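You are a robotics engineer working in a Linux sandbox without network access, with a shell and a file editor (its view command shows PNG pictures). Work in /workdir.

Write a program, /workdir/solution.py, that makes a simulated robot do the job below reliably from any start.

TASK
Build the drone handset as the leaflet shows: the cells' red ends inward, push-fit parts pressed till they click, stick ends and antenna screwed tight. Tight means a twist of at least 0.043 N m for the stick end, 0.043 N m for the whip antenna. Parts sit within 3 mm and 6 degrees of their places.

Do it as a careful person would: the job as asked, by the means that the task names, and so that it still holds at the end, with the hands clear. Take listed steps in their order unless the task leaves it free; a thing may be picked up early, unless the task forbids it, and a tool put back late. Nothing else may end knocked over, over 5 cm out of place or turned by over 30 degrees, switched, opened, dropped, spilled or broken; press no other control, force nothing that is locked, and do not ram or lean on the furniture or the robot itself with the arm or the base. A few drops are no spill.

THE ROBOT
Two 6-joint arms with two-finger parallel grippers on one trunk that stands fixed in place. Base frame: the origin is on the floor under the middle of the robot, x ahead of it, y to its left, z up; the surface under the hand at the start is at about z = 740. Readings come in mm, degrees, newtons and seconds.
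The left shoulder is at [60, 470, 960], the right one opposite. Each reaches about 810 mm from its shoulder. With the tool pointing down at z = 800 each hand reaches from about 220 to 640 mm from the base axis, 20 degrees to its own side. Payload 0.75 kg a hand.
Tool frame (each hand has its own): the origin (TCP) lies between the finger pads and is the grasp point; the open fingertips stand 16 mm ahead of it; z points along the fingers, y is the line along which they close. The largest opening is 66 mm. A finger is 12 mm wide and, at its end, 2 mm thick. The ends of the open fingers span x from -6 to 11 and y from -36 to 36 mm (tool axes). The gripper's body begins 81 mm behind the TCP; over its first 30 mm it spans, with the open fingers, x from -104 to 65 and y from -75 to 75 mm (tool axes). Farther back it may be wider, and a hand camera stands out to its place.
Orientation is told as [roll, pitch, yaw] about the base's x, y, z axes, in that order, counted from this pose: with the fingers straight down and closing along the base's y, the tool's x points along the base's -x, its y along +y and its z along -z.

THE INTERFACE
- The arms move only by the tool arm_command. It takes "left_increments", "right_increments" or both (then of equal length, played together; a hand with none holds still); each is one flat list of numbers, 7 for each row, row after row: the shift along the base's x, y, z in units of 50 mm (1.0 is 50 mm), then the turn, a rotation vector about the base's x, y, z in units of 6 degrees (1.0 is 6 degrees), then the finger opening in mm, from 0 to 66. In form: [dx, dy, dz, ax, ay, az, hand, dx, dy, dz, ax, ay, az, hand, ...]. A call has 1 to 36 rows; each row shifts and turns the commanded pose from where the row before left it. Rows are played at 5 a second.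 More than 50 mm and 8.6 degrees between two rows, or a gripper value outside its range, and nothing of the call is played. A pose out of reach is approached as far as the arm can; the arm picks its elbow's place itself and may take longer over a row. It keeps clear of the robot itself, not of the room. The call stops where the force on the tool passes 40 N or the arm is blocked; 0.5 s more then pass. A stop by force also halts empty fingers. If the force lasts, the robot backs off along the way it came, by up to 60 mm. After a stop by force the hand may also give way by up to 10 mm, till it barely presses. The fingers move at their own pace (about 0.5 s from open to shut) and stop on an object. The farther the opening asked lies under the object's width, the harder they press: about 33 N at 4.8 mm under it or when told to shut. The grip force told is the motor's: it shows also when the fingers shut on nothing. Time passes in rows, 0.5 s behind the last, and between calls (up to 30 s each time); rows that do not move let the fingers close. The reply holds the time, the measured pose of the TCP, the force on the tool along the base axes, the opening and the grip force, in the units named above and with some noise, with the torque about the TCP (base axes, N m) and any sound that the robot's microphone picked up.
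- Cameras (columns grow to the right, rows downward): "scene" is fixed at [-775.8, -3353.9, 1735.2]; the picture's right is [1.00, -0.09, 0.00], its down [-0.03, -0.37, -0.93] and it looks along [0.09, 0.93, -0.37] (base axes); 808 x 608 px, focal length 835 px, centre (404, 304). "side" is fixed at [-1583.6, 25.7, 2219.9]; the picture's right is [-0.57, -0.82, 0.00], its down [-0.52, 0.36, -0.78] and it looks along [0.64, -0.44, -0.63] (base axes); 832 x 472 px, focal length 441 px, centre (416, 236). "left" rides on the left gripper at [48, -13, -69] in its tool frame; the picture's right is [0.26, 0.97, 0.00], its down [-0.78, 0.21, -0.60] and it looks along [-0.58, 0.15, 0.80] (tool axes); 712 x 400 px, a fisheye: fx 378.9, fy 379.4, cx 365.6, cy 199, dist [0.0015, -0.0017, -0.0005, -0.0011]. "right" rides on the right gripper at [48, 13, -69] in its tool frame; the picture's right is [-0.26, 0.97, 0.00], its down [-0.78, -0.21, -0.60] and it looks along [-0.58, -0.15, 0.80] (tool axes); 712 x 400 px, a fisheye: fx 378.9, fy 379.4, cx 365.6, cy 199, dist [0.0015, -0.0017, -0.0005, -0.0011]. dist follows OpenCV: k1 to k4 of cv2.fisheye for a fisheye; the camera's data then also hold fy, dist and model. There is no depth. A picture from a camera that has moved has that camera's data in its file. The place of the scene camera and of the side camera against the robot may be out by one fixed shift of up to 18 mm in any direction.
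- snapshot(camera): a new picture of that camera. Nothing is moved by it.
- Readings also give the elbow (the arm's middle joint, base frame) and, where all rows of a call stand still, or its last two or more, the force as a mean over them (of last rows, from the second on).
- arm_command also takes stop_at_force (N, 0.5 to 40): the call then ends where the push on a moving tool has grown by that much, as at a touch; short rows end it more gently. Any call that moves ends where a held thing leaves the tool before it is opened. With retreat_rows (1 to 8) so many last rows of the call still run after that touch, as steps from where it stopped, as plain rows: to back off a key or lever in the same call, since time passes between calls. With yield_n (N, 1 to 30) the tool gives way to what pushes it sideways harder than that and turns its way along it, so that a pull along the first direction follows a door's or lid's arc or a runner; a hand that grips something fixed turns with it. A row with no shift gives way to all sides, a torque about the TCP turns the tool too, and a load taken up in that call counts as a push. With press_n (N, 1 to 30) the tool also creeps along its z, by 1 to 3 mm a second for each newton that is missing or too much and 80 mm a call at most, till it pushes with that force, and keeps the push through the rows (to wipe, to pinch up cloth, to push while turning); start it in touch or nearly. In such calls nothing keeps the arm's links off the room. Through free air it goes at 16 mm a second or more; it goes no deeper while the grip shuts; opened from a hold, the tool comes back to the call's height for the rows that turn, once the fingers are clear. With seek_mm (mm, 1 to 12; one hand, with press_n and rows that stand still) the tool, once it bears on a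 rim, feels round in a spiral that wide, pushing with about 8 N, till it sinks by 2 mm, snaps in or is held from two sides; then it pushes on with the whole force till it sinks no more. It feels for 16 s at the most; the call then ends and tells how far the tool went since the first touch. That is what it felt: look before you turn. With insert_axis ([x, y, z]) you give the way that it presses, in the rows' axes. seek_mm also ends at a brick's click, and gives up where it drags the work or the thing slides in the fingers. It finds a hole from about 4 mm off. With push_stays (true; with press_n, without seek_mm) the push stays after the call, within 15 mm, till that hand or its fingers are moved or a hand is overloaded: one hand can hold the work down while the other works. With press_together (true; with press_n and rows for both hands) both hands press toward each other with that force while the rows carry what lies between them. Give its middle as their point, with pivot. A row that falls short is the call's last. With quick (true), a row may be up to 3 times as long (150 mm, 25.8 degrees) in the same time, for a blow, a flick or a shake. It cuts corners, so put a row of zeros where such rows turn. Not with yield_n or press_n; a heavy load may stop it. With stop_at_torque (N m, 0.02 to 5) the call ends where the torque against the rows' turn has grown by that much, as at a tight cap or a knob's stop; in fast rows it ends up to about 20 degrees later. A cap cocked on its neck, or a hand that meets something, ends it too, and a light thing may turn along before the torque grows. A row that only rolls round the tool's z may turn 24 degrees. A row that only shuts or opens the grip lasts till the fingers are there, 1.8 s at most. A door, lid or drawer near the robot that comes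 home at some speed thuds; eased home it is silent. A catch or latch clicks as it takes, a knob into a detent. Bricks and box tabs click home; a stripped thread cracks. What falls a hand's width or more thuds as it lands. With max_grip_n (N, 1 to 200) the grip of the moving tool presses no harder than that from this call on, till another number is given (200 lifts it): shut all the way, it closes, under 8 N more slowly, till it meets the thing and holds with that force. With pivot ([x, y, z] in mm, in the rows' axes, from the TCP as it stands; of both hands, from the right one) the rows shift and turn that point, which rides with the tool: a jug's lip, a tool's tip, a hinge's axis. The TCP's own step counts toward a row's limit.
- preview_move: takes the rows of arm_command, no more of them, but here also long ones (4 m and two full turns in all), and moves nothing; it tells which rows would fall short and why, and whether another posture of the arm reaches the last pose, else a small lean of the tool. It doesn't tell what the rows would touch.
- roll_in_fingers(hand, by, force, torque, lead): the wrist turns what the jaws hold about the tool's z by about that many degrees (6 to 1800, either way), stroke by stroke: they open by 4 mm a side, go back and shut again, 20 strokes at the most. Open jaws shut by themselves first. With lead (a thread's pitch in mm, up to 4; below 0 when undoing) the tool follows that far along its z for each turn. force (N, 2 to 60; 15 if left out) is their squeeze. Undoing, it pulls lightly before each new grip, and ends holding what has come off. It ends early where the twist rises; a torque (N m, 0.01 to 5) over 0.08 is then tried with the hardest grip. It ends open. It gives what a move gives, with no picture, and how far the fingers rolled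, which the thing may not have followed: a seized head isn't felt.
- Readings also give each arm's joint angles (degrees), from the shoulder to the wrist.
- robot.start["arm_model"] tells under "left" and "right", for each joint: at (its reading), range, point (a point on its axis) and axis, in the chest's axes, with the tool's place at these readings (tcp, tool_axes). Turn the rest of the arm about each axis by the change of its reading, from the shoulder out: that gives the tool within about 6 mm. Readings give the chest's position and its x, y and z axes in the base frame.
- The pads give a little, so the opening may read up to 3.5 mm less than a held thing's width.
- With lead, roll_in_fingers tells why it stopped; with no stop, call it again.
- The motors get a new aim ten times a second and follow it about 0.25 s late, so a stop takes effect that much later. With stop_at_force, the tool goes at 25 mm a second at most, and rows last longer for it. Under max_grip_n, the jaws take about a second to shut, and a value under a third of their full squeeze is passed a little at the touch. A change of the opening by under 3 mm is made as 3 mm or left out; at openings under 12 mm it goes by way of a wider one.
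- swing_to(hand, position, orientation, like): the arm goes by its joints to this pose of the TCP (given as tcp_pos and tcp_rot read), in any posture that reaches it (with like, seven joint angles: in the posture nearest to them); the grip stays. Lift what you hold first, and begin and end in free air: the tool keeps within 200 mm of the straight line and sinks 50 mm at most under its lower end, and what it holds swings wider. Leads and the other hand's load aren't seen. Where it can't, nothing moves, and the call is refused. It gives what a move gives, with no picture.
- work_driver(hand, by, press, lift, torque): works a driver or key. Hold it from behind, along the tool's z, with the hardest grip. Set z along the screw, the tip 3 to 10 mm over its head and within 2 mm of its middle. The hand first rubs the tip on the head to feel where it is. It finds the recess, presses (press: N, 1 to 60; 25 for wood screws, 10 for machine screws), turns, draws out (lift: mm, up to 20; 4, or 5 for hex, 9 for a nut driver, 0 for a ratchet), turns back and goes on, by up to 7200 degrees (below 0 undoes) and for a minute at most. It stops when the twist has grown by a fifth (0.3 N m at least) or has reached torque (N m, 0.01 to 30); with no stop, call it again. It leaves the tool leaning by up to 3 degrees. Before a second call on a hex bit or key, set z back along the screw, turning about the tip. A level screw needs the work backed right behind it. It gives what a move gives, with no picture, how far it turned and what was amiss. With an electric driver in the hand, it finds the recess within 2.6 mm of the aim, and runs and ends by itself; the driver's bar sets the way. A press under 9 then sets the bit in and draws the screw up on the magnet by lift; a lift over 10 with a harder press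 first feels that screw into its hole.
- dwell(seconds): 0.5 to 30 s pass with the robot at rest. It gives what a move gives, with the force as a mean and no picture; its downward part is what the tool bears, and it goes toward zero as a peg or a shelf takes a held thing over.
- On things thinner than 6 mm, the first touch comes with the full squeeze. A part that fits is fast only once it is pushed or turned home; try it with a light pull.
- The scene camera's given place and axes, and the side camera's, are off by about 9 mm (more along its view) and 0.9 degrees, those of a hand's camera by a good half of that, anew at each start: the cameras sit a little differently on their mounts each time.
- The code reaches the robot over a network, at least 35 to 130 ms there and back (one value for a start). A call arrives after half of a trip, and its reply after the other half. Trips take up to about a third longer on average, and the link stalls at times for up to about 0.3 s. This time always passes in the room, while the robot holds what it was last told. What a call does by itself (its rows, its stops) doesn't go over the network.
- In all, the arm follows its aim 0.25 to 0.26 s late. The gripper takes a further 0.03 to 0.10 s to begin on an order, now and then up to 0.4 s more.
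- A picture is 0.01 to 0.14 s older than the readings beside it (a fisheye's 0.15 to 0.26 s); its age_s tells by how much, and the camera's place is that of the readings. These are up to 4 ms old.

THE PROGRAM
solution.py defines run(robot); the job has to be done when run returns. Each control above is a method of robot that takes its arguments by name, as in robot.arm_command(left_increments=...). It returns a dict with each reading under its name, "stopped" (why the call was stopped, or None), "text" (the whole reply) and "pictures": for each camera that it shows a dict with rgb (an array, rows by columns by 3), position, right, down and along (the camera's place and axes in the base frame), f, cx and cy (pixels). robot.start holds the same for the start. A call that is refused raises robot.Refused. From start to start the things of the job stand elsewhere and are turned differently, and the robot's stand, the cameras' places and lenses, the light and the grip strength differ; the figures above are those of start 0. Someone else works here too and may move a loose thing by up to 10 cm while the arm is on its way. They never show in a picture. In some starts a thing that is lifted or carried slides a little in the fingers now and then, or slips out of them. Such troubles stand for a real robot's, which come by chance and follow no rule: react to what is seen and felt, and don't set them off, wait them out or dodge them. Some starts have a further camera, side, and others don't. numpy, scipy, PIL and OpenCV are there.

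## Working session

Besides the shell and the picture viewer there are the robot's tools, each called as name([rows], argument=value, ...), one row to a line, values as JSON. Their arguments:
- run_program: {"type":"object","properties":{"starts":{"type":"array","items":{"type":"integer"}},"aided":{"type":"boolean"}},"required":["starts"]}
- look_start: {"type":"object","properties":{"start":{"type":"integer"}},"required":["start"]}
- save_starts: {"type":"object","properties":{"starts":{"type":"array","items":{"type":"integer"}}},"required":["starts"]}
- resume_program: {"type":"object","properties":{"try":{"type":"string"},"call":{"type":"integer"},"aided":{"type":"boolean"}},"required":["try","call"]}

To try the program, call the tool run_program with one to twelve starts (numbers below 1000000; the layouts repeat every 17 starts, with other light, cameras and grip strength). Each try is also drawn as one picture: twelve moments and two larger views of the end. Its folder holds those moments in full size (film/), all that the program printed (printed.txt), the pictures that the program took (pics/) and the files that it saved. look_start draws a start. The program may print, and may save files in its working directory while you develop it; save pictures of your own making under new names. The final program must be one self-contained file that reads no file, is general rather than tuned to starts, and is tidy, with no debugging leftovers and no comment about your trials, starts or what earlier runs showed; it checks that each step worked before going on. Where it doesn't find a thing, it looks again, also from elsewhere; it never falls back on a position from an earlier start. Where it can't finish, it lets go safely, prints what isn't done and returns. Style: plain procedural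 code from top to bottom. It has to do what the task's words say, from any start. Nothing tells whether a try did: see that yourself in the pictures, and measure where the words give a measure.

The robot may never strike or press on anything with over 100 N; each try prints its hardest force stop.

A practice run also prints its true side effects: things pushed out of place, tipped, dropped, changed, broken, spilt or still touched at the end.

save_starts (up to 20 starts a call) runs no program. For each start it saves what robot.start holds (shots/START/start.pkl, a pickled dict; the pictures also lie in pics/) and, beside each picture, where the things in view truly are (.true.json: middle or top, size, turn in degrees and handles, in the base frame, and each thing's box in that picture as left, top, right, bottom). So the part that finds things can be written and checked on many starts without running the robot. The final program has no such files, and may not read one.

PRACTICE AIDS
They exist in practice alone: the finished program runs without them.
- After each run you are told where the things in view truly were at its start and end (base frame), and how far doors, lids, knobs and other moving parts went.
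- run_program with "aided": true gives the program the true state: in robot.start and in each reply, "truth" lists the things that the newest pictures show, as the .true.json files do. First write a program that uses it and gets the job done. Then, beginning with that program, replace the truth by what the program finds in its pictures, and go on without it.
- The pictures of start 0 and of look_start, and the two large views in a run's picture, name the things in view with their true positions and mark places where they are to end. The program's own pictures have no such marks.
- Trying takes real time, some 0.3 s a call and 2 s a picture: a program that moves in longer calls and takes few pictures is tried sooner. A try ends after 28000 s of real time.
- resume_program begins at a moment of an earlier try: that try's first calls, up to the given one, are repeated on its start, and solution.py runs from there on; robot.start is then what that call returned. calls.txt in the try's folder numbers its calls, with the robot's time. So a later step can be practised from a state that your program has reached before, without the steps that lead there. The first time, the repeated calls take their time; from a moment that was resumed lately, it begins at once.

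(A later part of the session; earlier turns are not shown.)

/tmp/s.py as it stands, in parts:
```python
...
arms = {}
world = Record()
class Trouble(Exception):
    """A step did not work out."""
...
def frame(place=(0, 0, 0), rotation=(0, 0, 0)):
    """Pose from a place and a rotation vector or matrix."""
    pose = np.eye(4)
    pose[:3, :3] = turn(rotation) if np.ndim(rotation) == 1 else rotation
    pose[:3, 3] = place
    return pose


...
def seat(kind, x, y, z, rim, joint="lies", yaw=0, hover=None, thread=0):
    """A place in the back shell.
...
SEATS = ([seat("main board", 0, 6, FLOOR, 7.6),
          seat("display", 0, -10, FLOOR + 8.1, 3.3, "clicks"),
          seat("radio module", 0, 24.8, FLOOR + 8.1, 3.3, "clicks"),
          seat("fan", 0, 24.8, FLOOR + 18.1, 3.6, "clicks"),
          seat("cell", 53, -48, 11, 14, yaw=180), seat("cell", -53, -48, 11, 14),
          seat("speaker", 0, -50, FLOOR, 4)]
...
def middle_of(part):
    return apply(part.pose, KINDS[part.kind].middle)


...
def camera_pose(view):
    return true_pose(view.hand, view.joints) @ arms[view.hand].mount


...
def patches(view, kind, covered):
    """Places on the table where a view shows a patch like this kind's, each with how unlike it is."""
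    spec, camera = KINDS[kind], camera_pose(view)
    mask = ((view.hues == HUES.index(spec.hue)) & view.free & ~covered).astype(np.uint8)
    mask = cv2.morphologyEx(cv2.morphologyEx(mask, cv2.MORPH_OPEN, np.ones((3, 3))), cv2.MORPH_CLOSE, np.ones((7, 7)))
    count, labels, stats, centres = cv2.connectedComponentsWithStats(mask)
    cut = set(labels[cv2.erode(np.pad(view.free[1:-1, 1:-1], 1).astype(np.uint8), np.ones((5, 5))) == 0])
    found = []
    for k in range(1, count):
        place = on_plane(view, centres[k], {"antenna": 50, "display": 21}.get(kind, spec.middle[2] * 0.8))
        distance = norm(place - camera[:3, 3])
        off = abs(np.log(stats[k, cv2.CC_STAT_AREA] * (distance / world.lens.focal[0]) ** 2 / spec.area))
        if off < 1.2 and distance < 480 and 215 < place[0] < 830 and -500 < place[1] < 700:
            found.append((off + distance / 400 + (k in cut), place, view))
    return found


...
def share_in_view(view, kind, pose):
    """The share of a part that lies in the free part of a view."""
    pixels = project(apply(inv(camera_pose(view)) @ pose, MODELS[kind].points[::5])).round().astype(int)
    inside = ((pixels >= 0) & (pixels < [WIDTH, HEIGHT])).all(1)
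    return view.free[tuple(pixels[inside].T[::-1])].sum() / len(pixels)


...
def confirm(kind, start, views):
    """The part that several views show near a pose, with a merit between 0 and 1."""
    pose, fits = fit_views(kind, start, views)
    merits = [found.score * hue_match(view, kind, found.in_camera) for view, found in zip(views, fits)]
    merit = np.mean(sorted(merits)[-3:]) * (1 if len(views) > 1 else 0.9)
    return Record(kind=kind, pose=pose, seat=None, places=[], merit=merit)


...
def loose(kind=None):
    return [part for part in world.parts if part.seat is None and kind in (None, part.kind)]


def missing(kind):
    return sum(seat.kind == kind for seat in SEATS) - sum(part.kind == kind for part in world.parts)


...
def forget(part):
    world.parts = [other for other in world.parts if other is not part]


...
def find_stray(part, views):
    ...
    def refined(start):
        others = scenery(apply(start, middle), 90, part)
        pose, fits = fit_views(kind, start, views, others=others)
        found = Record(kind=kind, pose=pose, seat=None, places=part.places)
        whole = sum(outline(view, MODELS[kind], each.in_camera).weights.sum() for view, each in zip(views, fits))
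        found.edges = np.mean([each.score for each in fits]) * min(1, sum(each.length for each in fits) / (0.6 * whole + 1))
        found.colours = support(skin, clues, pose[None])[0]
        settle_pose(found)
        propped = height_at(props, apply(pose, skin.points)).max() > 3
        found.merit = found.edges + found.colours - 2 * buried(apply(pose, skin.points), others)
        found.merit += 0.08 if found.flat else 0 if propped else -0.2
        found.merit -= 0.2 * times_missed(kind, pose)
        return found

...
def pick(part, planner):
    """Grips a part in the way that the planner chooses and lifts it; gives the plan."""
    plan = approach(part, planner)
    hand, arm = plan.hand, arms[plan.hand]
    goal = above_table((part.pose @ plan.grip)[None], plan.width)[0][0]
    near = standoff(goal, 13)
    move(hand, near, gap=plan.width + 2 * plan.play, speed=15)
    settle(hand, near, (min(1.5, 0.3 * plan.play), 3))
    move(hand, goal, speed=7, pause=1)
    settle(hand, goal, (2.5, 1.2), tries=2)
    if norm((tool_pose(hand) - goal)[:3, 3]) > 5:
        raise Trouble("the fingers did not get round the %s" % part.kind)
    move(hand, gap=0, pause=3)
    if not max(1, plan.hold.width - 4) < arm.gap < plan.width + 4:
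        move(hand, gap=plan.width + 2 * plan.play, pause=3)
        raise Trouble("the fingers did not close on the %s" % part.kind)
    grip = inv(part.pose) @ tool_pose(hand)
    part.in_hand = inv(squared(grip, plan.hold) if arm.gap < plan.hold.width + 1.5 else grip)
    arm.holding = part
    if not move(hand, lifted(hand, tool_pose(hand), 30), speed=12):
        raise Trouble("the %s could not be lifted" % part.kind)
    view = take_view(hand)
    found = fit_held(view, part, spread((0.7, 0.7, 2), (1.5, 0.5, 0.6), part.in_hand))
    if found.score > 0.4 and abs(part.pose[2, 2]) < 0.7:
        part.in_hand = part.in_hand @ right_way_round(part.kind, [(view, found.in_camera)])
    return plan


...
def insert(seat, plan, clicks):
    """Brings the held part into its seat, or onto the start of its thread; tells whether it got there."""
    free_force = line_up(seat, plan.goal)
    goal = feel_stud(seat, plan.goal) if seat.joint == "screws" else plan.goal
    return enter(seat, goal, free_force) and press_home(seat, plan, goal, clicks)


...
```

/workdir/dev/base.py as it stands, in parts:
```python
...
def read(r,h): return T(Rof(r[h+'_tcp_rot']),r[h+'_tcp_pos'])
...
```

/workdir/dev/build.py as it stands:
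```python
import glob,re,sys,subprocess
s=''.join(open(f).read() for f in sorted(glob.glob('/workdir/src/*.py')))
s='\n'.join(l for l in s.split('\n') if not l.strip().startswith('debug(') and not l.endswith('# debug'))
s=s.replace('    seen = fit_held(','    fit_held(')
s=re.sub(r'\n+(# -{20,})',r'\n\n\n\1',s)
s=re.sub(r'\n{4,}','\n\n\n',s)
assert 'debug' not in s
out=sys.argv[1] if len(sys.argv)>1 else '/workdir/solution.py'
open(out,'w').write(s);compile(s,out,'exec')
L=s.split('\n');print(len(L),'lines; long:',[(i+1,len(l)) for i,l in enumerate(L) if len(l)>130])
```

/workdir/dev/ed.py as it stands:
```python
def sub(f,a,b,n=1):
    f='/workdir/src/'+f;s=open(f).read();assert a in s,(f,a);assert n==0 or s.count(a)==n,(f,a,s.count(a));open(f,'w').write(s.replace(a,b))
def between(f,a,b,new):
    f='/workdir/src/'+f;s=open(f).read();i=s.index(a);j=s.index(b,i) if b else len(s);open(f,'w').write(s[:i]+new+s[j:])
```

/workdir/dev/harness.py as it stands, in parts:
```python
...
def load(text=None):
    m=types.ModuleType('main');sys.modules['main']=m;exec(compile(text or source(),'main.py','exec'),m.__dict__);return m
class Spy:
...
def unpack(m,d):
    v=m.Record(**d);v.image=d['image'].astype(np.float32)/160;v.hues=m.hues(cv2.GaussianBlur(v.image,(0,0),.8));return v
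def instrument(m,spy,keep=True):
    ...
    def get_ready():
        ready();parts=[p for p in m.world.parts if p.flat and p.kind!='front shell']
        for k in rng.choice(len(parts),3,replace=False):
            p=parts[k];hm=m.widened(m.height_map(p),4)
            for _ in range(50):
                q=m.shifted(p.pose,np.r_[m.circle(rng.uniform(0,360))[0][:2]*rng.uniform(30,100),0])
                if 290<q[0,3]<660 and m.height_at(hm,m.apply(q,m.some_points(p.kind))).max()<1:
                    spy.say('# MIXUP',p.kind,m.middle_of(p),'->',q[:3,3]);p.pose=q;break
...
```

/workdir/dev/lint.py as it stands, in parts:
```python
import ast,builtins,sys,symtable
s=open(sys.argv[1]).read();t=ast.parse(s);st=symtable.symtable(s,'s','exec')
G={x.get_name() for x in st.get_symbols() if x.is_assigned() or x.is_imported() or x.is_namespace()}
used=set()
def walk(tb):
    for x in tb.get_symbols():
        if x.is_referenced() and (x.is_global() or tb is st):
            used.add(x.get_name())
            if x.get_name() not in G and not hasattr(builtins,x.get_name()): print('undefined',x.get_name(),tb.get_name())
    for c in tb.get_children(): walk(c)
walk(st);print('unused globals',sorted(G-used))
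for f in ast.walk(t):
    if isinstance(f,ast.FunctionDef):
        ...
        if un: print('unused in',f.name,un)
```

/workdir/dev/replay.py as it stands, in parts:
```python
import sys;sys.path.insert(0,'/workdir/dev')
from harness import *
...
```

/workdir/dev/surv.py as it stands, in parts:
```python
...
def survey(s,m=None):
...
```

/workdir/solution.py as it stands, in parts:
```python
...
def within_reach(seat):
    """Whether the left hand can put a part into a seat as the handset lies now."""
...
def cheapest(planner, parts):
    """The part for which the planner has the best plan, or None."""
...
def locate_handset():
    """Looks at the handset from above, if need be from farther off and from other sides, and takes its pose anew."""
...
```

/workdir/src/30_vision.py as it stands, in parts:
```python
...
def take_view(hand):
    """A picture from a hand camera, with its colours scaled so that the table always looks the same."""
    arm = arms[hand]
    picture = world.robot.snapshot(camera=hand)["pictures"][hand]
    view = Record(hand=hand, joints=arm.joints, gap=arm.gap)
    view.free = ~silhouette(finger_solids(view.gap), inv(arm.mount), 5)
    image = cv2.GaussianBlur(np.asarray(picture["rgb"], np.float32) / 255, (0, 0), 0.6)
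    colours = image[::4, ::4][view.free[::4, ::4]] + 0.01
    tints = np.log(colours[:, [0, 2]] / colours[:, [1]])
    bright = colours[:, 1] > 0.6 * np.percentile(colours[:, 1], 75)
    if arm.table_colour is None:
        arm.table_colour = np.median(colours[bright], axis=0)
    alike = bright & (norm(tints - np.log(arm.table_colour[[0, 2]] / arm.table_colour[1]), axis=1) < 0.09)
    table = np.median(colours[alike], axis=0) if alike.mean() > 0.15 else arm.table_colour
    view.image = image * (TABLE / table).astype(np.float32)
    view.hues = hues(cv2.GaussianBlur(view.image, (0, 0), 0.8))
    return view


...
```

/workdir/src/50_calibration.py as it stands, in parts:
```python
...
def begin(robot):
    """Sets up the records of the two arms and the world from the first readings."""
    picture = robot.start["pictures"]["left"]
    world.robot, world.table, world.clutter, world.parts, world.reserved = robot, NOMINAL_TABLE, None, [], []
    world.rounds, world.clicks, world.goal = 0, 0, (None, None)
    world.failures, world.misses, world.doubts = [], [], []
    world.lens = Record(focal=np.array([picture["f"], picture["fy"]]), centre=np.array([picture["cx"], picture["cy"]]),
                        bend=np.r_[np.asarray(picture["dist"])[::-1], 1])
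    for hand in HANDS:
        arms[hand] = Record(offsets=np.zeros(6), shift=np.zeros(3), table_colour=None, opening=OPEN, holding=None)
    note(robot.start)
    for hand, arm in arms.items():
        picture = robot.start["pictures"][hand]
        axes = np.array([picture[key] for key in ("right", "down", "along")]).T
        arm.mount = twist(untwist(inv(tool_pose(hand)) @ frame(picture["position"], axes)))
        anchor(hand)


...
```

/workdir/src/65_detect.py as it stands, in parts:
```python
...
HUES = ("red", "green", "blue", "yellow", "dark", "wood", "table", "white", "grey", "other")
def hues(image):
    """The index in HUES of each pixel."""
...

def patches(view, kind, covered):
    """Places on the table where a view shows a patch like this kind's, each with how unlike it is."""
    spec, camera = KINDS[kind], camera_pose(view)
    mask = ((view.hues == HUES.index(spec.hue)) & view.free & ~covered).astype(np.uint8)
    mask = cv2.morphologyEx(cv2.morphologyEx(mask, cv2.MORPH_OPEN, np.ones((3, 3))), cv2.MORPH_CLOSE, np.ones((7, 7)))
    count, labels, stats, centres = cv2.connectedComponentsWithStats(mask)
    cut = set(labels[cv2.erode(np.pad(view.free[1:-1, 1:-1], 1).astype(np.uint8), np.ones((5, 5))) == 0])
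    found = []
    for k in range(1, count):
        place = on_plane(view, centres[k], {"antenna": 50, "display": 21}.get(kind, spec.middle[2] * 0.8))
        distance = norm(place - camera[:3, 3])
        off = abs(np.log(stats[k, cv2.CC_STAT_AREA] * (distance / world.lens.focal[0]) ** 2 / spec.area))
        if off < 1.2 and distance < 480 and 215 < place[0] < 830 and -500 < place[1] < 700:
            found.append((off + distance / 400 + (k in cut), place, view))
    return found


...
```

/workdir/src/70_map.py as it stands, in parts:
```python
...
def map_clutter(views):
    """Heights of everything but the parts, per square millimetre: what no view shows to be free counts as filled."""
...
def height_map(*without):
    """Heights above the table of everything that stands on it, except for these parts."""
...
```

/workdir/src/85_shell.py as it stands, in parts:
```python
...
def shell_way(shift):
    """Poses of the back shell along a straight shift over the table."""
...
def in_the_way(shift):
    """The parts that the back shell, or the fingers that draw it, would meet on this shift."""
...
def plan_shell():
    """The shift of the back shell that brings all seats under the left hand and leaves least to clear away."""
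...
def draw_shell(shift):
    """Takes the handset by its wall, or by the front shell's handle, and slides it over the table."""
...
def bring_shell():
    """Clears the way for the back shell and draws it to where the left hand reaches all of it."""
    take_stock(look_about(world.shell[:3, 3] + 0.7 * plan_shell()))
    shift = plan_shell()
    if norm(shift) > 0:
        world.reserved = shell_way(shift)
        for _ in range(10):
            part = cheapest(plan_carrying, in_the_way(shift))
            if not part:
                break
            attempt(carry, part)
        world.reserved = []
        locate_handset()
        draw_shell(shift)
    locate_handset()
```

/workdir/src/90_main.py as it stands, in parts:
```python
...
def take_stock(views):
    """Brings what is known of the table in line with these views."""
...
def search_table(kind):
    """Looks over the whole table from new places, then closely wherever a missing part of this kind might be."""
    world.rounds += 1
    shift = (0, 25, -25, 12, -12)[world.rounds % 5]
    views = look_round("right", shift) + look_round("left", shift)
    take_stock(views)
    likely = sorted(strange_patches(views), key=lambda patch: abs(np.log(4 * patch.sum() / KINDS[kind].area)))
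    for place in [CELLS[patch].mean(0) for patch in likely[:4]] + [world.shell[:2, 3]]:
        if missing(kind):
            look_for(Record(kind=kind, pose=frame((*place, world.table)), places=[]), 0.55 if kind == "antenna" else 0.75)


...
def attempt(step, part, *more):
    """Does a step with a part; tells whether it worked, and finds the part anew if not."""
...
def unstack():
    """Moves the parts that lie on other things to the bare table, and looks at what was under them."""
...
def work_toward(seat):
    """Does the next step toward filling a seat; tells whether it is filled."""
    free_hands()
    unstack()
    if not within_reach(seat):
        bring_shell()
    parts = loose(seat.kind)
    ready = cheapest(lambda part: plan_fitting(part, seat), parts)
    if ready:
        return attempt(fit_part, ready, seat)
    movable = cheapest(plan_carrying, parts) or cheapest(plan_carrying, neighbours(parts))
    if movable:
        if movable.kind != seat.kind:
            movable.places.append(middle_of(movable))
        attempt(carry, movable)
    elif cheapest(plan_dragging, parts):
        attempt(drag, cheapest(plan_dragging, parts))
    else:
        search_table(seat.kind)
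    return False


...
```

```bash
cd /workdir && cat > /tmp/e.py <<'E'
import sys;sys.path.insert(0,'/workdir/dev')
from ed import *
sub('65_detect.py','''def patches(view''','''def picture_hues(image):
    """The hues of a picture; what is cooler than the table round it, and no brighter, is grey steel."""
    smooth = cv2.GaussianBlur(image, (0, 0), 0.8)
    found, logs = hues(smooth), np.log(np.maximum(smooth, 0) + 0.03)
    table = (found == HUES.index("table")).astype(np.float32)
    cooler, brighter = (values - cv2.blur(values * table, (81, 81)) / (cv2.blur(table, (81, 81)) + 1e-4)
                        for values in (logs[..., 2] - logs[..., 0], logs.mean(-1)))
    found[(table > 0) & (cooler > 0.08) & (brighter < 0.03)] = HUES.index("grey")
    return found


def patches(view''')
sub('30_vision.py','view.hues = hues(cv2.GaussianBlur(view.image, (0, 0), 0.8))','view.hues = picture_hues(view.image)')
E
python3 /tmp/e.py; sed -i 's/v.hues=m.hues(cv2.GaussianBlur(v.image,(0,0),.8))/v.hues=m.picture_hues(v.image)/' dev/harness.py
cat > /tmp/r3.py <<'E'
import sys;sys.path.insert(0,'/workdir/dev')
from harness import *
m=load();m.debug=lambda *a:None;w=m.world
pal=np.array([(0,0,255),(0,200,0),(255,0,0),(0,255,255),(0,0,0),(0,90,160),(150,200,200),(255,255,255),(128,128,128),(255,0,255)],np.uint8)
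rows=[]
for run,ks in (('047_start201',(9,10,24)),('044_start14',(3,5,20)),('047_start208',(1,6,18)),('045_start17',(4,8,22))):
    views=pickle.load(open(f'/workdir/runs/{run}/survey.pkl','rb'));ims=[]
    for k in ks:
        v=unpack(m,views[k]);old=m.hues(cv2.GaussianBlur(v.image,(0,0),.8))
        im=(255*v.image[...,::-1].clip(0,1)).astype(np.uint8);im[(old!=v.hues)&v.free]=(255,0,255);ims.append(im[::-1,::-1])
    rows.append(np.hstack(ims))
cv2.imwrite('/tmp/m.jpg',cv2.resize(np.vstack(rows),None,fx=.85,fy=.85,interpolation=cv2.INTER_AREA))
E
python3 /tmp/r3.py
```

```text
(no output)
```

View /tmp/m.jpg

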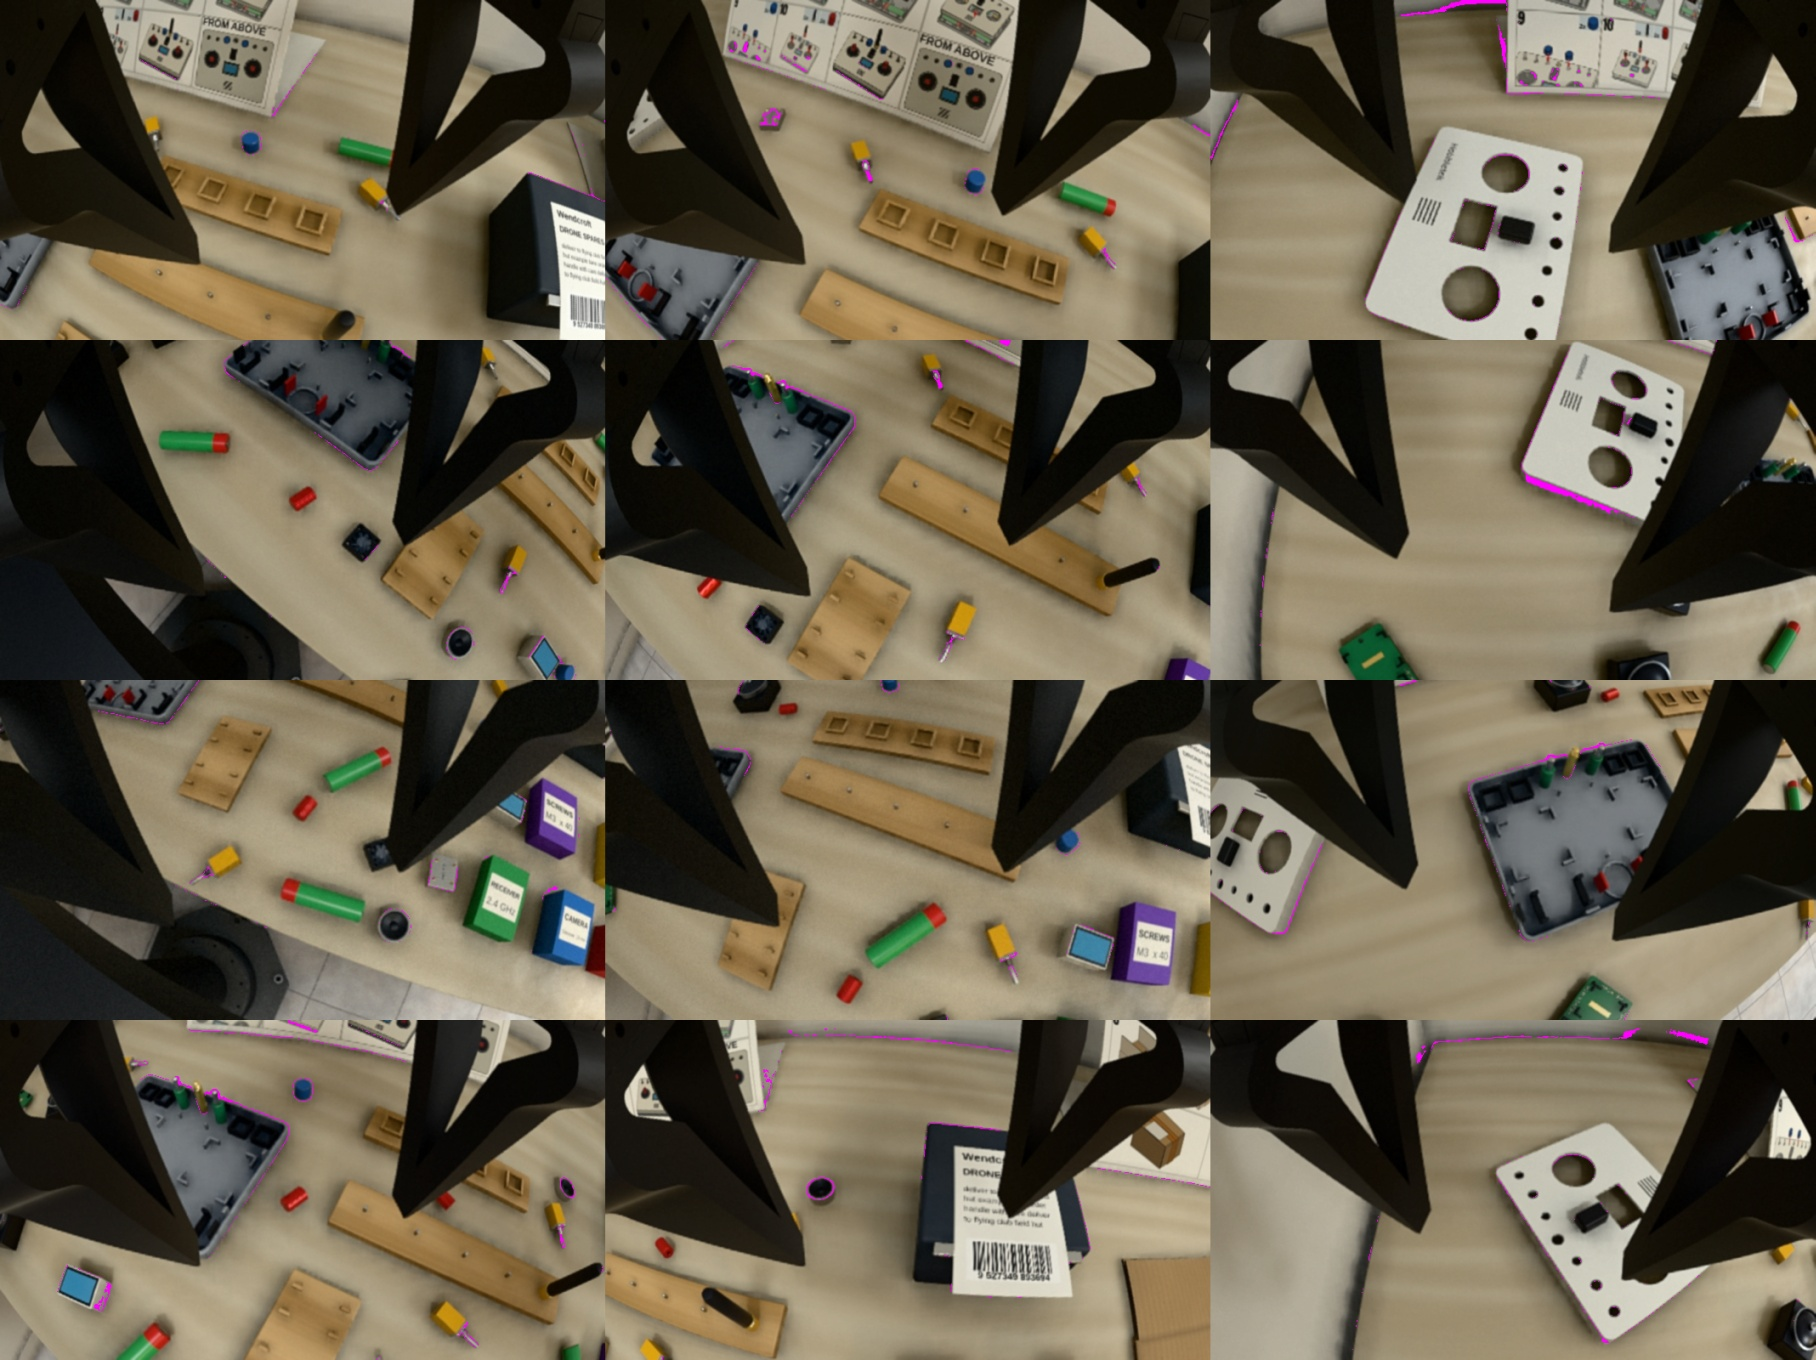

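```bash
cd /workdir && cat > /tmp/e.py <<'E'
import sys;sys.path.insert(0,'/workdir/dev')
from ed import *
sub('65_detect.py','''    return sum(seat.kind == kind for seat in SEATS) - sum(part.kind == kind for part in world.parts)
''','''    """How many parts of a kind are still to be found; one that no hand can get at may be a mistake and does not count."""
    found = sum(part.kind == kind and not part.stuck for part in world.parts)
    return max(0, sum(seat.kind == kind for seat in SEATS) - found)
''')
sub('65_detect.py','seat=None, places=[], merit=merit','seat=None, stuck=False, places=[], merit=merit')
sub('72_strays.py','seat=None, places=part.places','seat=None, stuck=False, places=part.places')
sub('80_handle.py','''    arm.holding = part
''','''    arm.holding, part.stuck = part, False
''')
sub('65_detect.py','215 < place[0] < 830','215 < place[0] < 785')
sub('90_main.py','''    else:
        search_table(seat.kind)
''','''    else:
        for part in parts:
            part.stuck = True
        search_table(seat.kind)
''')
sub('90_main.py','''    world.rounds += 1
''','''    if world.rounds == 8:
        raise Trouble("the table has been searched in vain")
    world.rounds += 1
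''')
E
python3 /tmp/e.py; python3 dev/build.py /tmp/s.py && python3 dev/lint.py /tmp/s.py
cat > /tmp/r4.py <<'E'
import sys;sys.path.insert(0,'/workdir/dev')
from harness import *
for run in sys.argv[1:]:
    m=load();m.debug=lambda *a:None;w=m.world;t=time.time()
    d=pickle.load(open(f'/workdir/runs/{run}/cp_cal.pkl','rb'));vars(w).update(d['world']);m.arms.update(d['arms']);w.parts=[]
    old=pickle.load(open(f'/workdir/runs/{run}/cp_stock.pkl','rb'))['world']
    views=[unpack(m,x) for x in pickle.load(open(f'/workdir/runs/{run}/survey.pkl','rb'))]
    m.take_stock(views)
    T=pickle.load(open(sorted(glob.glob(f'/workdir/runs/{run}/views/*.pkl'))[0],'rb'))['truth'] or []
    diff=[]
    for p in w.parts:
        e=min([np.linalg.norm((m.middle_of(p)-m.middle_of(o))[:2]) for o in old['parts'] if o.kind==p.kind]+[np.linalg.norm(m.middle_of(p)[:2]-x['centre'][:2])-5 for x in T if x['name'].endswith(p.kind) and 'centre' in x],default=999)
        if e>4: diff.append((p.kind,m.middle_of(p)[:2].round().tolist(),round(float(p.merit),2),round(e)))
    zone=(slice(130,520),slice(270,1170))
    print(run,round(time.time()-t),'radio',[(round(float(p.merit),2),[round(float(o.merit),2) for o in old['parts'] if o.kind==p.kind]) for p in w.parts if p.kind=='radio module'],'missing',[k for k in m.KINDS if m.missing(k)],len(old['parts']),diff,'clutter+',int((w.clutter[zone]>old['clutter'][zone]+4).sum()),flush=True)
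E
python3 /tmp/r4.py 047_start20{1,0,2,3,4,5,6,7,8,9} 044_start1{1,4,5} 043_start11 > /tmp/a.txt 2>&1 & python3 /tmp/r4.py 045_start{17,18,19,20,21,22,23,28,29,30} 044_start{16,8,9} 043_start12 > /tmp/b.txt 2>&1; wait; cat /tmp/a.txt /tmp/b.txt
```

```text
2452 lines; long: []
unused globals ['run']
unused in accept {'mask'}
Still running in the background as job /tmp/bash_jobs.1000/85476db1637d (pid 16058).
```

```bash
sleep 45; cat /tmp/a.txt /tmp/b.txt
```

```text
047_start201 58 radio [(0.49, [])] missing [] 18 [] clutter+ 64
047_start200 41 radio [(0.69, [0.65])] missing [] 19 [('switch', [557.0, -195.0], 0.68, 4)] clutter+ 108
047_start202 52 radio [(0.59, [0.5])] missing [] 19 [] clutter+ 56
047_start203 42 radio [(0.58, [0.5])] missing [] 19 [('switch', [432.0, -155.0], 0.67, 4)] clutter+ 92
047_start204 42 radio [(0.71, [0.66])] missing [] 19 [('switch', [362.0, -139.0], 0.69, 4)] clutter+ 176
047_start205 59 radio [(0.7, [0.7])] missing ['fan'] 18 [] clutter+ 160
047_start206 46 radio [(0.71, [0.67])] missing [] 19 [] clutter+ 388
047_start207 37 radio [(0.63, [0.6])] missing [] 19 [] clutter+ 28
047_start208 38 radio [(0.47, [0.45])] missing [] 19 [] clutter+ 180
047_start209 34 radio [(0.66, [0.59])] missing [] 19 [('switch', [326.0, 25.0], 0.7, 5)] clutter+ 80
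044_start11 44 radio [(0.49, [0.39])] missing [] 19 [] clutter+ 540
044_start14 39 radio [(0.55, [0.38])] missing [] 19 [] clutter+ 0
044_start15 50 radio [(0.64, [0.57])] missing ['stick end'] 18 [] clutter+ 2716
043_start11 38 radio [(0.55, [0.45])] missing [] 19 [] clutter+ 348
045_start17 53 radio [(0.7, [0.68])] missing [] 19 [] clutter+ 328
045_start18 62 radio [(0.68, [0.65])] missing ['fan'] 18 [] clutter+ 2576
045_start19 48 radio [(0.7, [0.6])] missing [] 19 [] clutter+ 164
045_start20 38 radio [(0.58, [0.51])] missing [] 19 [] clutter+ 16
045_start21 45 radio [(0.52, [0.5])] missing [] 19 [] clutter+ 24
045_start22 43 radio [(0.62, [0.6])] missing [] 19 [] clutter+ 48
045_start23 46 radio [(0.66, [0.59])] missing [] 19 [] clutter+ 100
045_start28 41 radio [(0.63, [0.52])] missing [] 19 [] clutter+ 144
045_start29 43 radio [(0.7, [0.68])] missing [] 19 [] clutter+ 244
045_start30 45 radio [(0.64, [0.62])] missing [] 19 [] clutter+ 312
044_start16 42 radio [(0.6, [0.48])] missing [] 19 [] clutter+ 472
044_start8 50 radio [(0.62, [0.55])] missing [] 19 [] clutter+ 572
044_start9 48 radio [(0.49, [0.47])] missing [] 19 [] clutter+ 88
```

```bash
cd /workdir && for s in 203 205; do n=$(grep "came down on" runs/047_start$s/trace.txt | head -1 | sed 's/^\[\([0-9]*\)\].*/\1/'); echo == $s $n; C=200 ./ts 047_start$s $((n-22)) $((n+16)) | grep -v "lengths\|bore"; done
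cat > /tmp/r5.py <<'E'
import sys;sys.path.insert(0,'/workdir/dev')
from harness import *
run='047_start207'
m=load();w=m.world;m.debug=lambda tag,_,*a:print(tag,m.middle_of(a[3]),round(a[3].merit,2),round(a[3].edges,2)) if tag=='stray' else None
d=pickle.load(open(f'/workdir/runs/{run}/cp_cal.pkl','rb'));vars(w).update(d['world']);m.arms.update(d['arms']);w.parts=[]
views=[unpack(m,x) for x in pickle.load(open(f'/workdir/runs/{run}/survey.pkl','rb'))]
m.take_stock(views)
p=m.loose('display')[0];print(m.middle_of(p));p=m.loose('fan')[0];print(m.middle_of(p));m.forget(p)
fp=m.find_parts;m.find_parts=lambda v,k:fp(v,[x for x in k if x!='fan'])
m.look_round=lambda h,s:[v for v in views if v.hand==h]
m.look_about=lambda pl:sorted([v for v in views if m.share_in_view(v,'fan',m.frame(pl))>.9],key=lambda v:np.linalg.norm(m.camera_pose(v)[:3,3]-pl))[:3]
m.search_table('fan');p=m.loose('fan');print([(m.middle_of(q),q.stuck) for q in p],m.missing('fan'),w.clutter[tuple((m.middle_of(p[0])[:2]-m.MAP_ORIGIN).astype(int))])
E
python3 /tmp/r5.py
```

```text
== 203 839
[817] # SEAT 16 stick end real 2371
[825] # close stick end 0.62 0.37 [-1.2 -0.1 0 0.1 -0.2 -0.8] TRUE 423 -60 737 -116 90
[831] # gripped [0.1 0.1 -0.1 -0.3 -0.4 2 ] 11.6 12.8
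[833] # hand stick end 0.41 [-0.1 0.3 -1 -1.4 -0.2 0 ] TRUE 423 -60 765 -116 90
[836] # pressed 3 -inf -0.0
[837] # placed [0.6 -0.3 0.3 0.8 2.7 8.3]
[839] # PRINT Trying again: the stick end came down on something
[839] # TROUBLE the stick end came down on something
[845] # stray stick end [(0.79,0.5),(0.79,0.5),(0.79,0.5)] [334.5 119 750.1] [0 0 1.] True TRUE 335 119 740 -146 0
[847] # close stick end 0.65 0.65 [-0.1 -0.1 0 -0.6 0.6 -0.2] TRUE 335 119 740 -146 0
[851] # gripped [0 -0.3 0.2 -1 -0.1 0 ] 11.9 12.8
[853] # hand stick end 0.65 [0.2 0.1 0 -0.5 0.3 0.1] TRUE 335 118 770 -146 0
[855] # handset 5 0.64 790.54 [0.3 0.1 -0.1 -0.1 -0.1 -1.3]
[855] # work stick end 0.5 [0 0 0 0 0 0.] TRUE 450 169 806 -122 0
== 205 482
[465] # close switch 0.47 0.52 [0.9 -0.1 -0.2 0.5 0 -0.1] TRUE 425 -69 740 103 90
[474] # gripped [1.7 2.1 0.4 -2.4 -0.6 1.4] 13.3 13.7
[476] # hand switch 0.24 [0 0 0 0 0 0.] TRUE 431 -65 771 103 90
[479] # pressed 3 -inf 0.21
[480] # placed [0.8 0.4 0.5 -2.7 0.9 7.9]
[482] # PRINT Trying again: the switch came down on something
[482] # TROUBLE the switch came down on something
[489] # stray switch [(0.54,0.28),(0.54,0.28),(0.54,0.28)] [348.4 88.1 755.1] [0 0 1.] True TRUE 349 89 740 10 0
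[491] # close switch 0.49 0.28 [0 0.1 4.8 -0.3 -0.4 0 ] TRUE 349 89 740 10 0
[495] # gripped [0.1 0.1 0 -0.1 0.1 0.2] 12.9 13.7
[497] # hand switch 0.61 [0 -0.3 0.1 -0.4 0.2 -0.2] TRUE 349 90 770 11 0
[ 267.84 -130.34  751.35]
[ 433.82 -202.36  744.35]
stray [ 433.6  -202.12  744.35] 1.65 0.8
[(array([ 433.6 , -202.12,  744.35]), False)] 0 0.0
```

```bash
cd /workdir && cat > /tmp/r6.py <<'E'
import sys;sys.path.insert(0,'/workdir/dev')
from harness import *
ims=[]
for run in ('044_start15','045_start18'):
    m=load();m.debug=lambda *a:None;w=m.world
    old=pickle.load(open(f'/workdir/runs/{run}/cp_stock.pkl','rb'));vars(w).update(old['world']);m.arms.update(old['arms']);c=w.clutter;w.clutter=None
    m.map_clutter([unpack(m,x) for x in pickle.load(open(f'/workdir/runs/{run}/survey.pkl','rb'))])
    ims.append(np.dstack([c*3,m.height_map()*3,255*(w.clutter>c+4)]).clip(0,255).astype(np.uint8)[::-2,::-2])
cv2.imwrite('/tmp/m.jpg',np.hstack(ims))
E
python3 /tmp/r6.py
```

```text
(no output)
```

View /tmp/m.jpg

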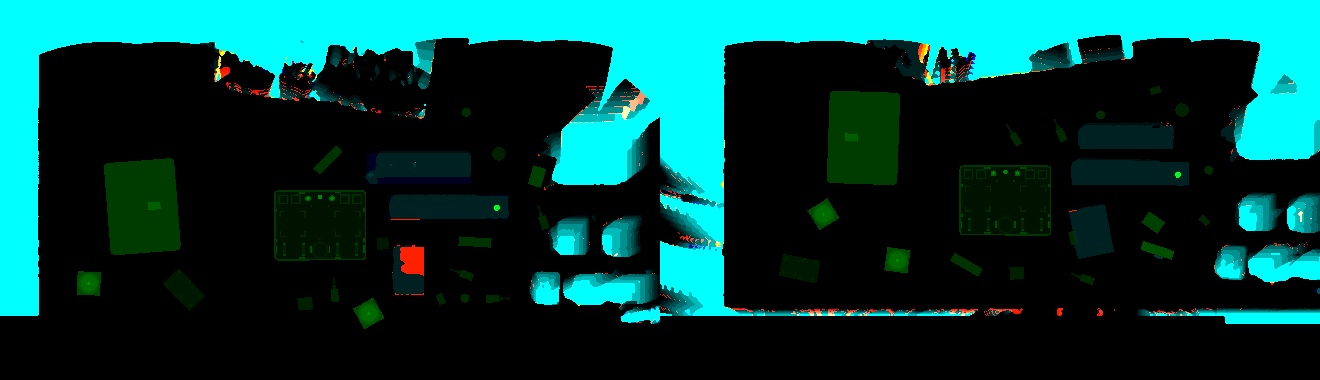

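```bash
cd /workdir && python3 dev/build.py && python3 dev/lint.py solution.py; cp solution.py builds/sol_048.py; cp -r src src_bak6; sed -n '/- the job/,$p' solution.py; grep -n "open(\|import \|truth" solution.py
```

```text
2452 lines; long: []
unused globals ['run']
unused in accept {'mask'}
# ---------------------------------------------------------------- the job

def take_stock(views):
    """Brings what is known of the table in line with these views."""
    forget_gone(views)
    find_parts(views, KINDS)
    map_clutter(views)


def free_hands():
    """Sets down whatever the hands still hold."""
    for hand, arm in arms.items():
        for _ in range(3):
            try:
                if arm.holding:
                    move(hand, lifted(hand, tool_pose(hand), 30), speed=12)
                    put_down(hand)
            except Trouble as trouble:
                print("Setting down again:", trouble)
                world.failures.append(world.goal)
        if arm.holding:
            press(hand, [3], 10)
            release(hand)
            let_go(hand, arm.gap + 13)


def look_for(part, least=0.55):
    """Looks for a part round where it was, and again where it seems to be if that is off to the side."""
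    for _ in range(2):
        views = look_about(middle_of(part))
        if views[0].hand == "left" and part.kind != "front shell" and norm((part.pose - world.shell)[:2, 3]) < 150:
            sight_handset(views[0], (5, 18))
            world.shell = levelled(world.shell)
        forget_gone(views)
        find_parts(views, [kind for kind in KINDS if kind != part.kind])
        before, part = part, find_stray(part, views)
        if norm((middle_of(part) - middle_of(before))[:2]) < 45:
            break
    if part.merit > least and part.edges > 0.2:
        world.parts.append(part)
    take_stock(views)


def search_table(kind):
    """Looks over the whole table from new places, then closely wherever a missing part of this kind might be."""
    if world.rounds == 8:
        raise Trouble("the table has been searched in vain")
    world.rounds += 1
    shift = (0, 25, -25, 12, -12)[world.rounds % 5]
    views = look_round("right", shift) + look_round("left", shift)
    take_stock(views)
    likely = sorted(strange_patches(views), key=lambda patch: abs(np.log(4 * patch.sum() / KINDS[kind].area)))
    for place in [CELLS[patch].mean(0) for patch in likely[:4]] + [world.shell[:2, 3]]:
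        if missing(kind):
            look_for(Record(kind=kind, pose=frame((*place, world.table)), places=[]), 0.55 if kind == "antenna" else 0.75)


def recover(part):
    """Forgets where a part was taken to be and looks for it: near there, then in the handset, then all over the table."""
    free_hands()
    forget(part)
    wanted = max(1, missing(part.kind))
    for pose in (part.pose, shifted(world.shell, 20 * Z)):
        if missing(part.kind) >= wanted:
            look_for(Record(kind=part.kind, pose=pose, places=part.places))
    if missing(part.kind) >= wanted:
        search_table(part.kind)


def attempt(step, part, *more):
    """Does a step with a part; tells whether it worked, and finds the part anew if not."""
    try:
        step(part, *more)
        return True
    except NoGrip:
        return False
    except Trouble as trouble:
        print("Trying again:", trouble)
    world.failures.append(world.goal)
    if not any(arm.holding for arm in arms.values()):
        world.misses.append(Record(kind=part.kind, pose=part.pose))
    recover(part)
    return False


def neighbours(parts):
    """The loose parts that lie close to any of these."""
    return [other for other in loose() for part in parts if other.kind != part.kind
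            and norm(middle_of(other) - middle_of(part)) < (150 if other.kind in ("front shell", "antenna") else 75)]


def unstack():
    """Moves the parts that lie on other things to the bare table, and looks at what was under them."""
    for _ in range(8):
        resting = [part for part in loose() if not part.flat and not upright(part) and plan_carrying(part)]
        if not resting:
            return
        part = max(resting, key=lambda part: middle_of(part)[2])
        place = middle_of(part)
        if attempt(carry, part) and any(map(missing, KINDS)):
            take_stock(look_about(place))


def work_toward(seat):
    """Does the next step toward filling a seat; tells whether it is filled."""
    free_hands()
    unstack()
    if not within_reach(seat):
        bring_shell()
    parts = loose(seat.kind)
    ready = cheapest(lambda part: plan_fitting(part, seat), parts)
    if ready:
        return attempt(fit_part, ready, seat)
    movable = cheapest(plan_carrying, parts) or cheapest(plan_carrying, neighbours(parts))
    if movable:
        if movable.kind != seat.kind:
            movable.places.append(middle_of(movable))
        attempt(carry, movable)
    elif cheapest(plan_dragging, parts):
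        attempt(drag, cheapest(plan_dragging, parts))
    else:
        for part in parts:
            part.stuck = True
        search_table(seat.kind)
    return False


def fill(seat):
    """Gets a part of the right kind ready and fits it into this seat."""
    for _ in range(14):
        try:
            if work_toward(seat):
                return
        except (Trouble, ValueError, cv2.error) as trouble:
            print("Going on after:", trouble)
    raise Trouble("the %s could not be fitted" % seat.kind)


def calibrate_arms(views):
    """Calibrates both arms against the back shell that these views show, and checks that it stayed put meanwhile."""
    sightings = [find_shell(views)]
    if not sightings[0]:
        raise Trouble("the back shell was not found")
    adjust(sightings)
    for hand in HANDS:
        calibrate(hand, sightings)
    before = world.shell
    locate_handset()
    if norm((world.shell - before)[:3, 3]) > 6:
        raise Trouble("the back shell did not stay in its place")


def get_ready():
    """Calibrates the arms and finds everything on the table."""
    for hand in HANDS:
        find_mount(hand)
    for shift in (0, 25, -25):
        try:
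            views = look_round("right", shift) + look_round("left", shift)
            calibrate_arms(views)
            return take_stock(views)
        except Trouble as trouble:
            print("Looking round again:", trouble)
    raise Trouble("the arms could not be calibrated")


def withdraw():
    """Empties the hands and takes them away from the work."""
    free_hands()
    for hand in HANDS:
        move(hand, *route(hand, parking(hand)), parking(hand), gap=OPEN)


def run(robot):
    seats = list(SEATS)
    begin(robot)
    try:
        get_ready()
        unstack()
        bring_shell()
        while seats:
            fill(seats[0])
            seats.pop(0)
    except (Trouble, robot.Refused) as trouble:
        print("Stopped:", trouble)
    withdraw()
    if seats:
        print("Not fitted:", ", ".join(seat.kind for seat in seats))
    else:
        print("The handset is built" + "".join(", but " + doubt for doubt in world.doubts) + ".")
8:import itertools
9:from types import SimpleNamespace as Record
11:import cv2
12:import numpy as np
13:from numpy.linalg import inv, norm
14:from scipy.optimize import lsq_linear
15:from scipy.spatial.transform import Rotation
```

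```bash
cd /workdir && cat > /tmp/e.py <<'E'
import sys;sys.path.insert(0,'/workdir/dev')
from ed import *
between('85_shell.py','''    shift = plan_shell()
    if norm''',None,'''    shift = plan_shell()
    world.reserved = shell_way(shift)
    for _ in range(10):
        part = cheapest(plan_carrying, in_the_way(shift))
        if not part:
            break
        attempt(carry, part)
    world.reserved = []
    if norm(shift) > 0:
        locate_handset()
        draw_shell(shift)
    locate_handset()
    world.shell_brought = True
''')
sub('90_main.py','''    if not within_reach(seat):
''','''    if not (world.shell_brought and within_reach(seat)):
''')
sub('90_main.py','''        get_ready()
        unstack()
        bring_shell()
''','''        get_ready()
''')
sub('50_calibration.py','world.rounds, world.clicks, world.goal = 0, 0, (None, None)','world.rounds, world.clicks, world.goal, world.shell_brought = 0, 0, (None, None), False')
E
python3 /tmp/e.py; python3 dev/build.py && python3 dev/lint.py solution.py; cp solution.py builds/sol_048.py; rm -r src_bak6; cp -r src src_bak6; grep -n "def bring_shell" -A22 solution.py
python3 - <<'E'
import sys;sys.path.insert(0,'/workdir/dev')
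from harness import *
m=load(open('/workdir/solution.py').read());w=m.world
d=pickle.load(open('/workdir/runs/047_start207/cp_shell.pkl','rb'));vars(w).update(d['world']);m.arms.update(d['arms'])
print(m.plan_shell(),len(m.shell_way(0*m.Z)),m.cheapest(m.plan_carrying,m.in_the_way(0*m.Z)))
E
```

```text
2451 lines; long: []
unused globals ['run']
unused in accept {'mask'}
2245:def bring_shell():
2246-    """Clears the way for the back shell and draws it to where the left hand reaches all of it."""
2247-    take_stock(look_about(world.shell[:3, 3] + 0.7 * plan_shell()))
2248-    shift = plan_shell()
2249-    world.reserved = shell_way(shift)
2250-    for _ in range(10):
2251-        part = cheapest(plan_carrying, in_the_way(shift))
2252-        if not part:
2253-            break
2254-        attempt(carry, part)
2255-    world.reserved = []
2256-    if norm(shift) > 0:
2257-        locate_handset()
2258-        draw_shell(shift)
2259-    locate_handset()
2260-    world.shell_brought = True
2261-
2262-
2263-# ---------------------------------------------------------------- the job
2264-
2265-def take_stock(views):
2266-    """Brings what is known of the table in line with these views."""
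2267-    forget_gone(views)
[ 0 50  0] 2 None
```

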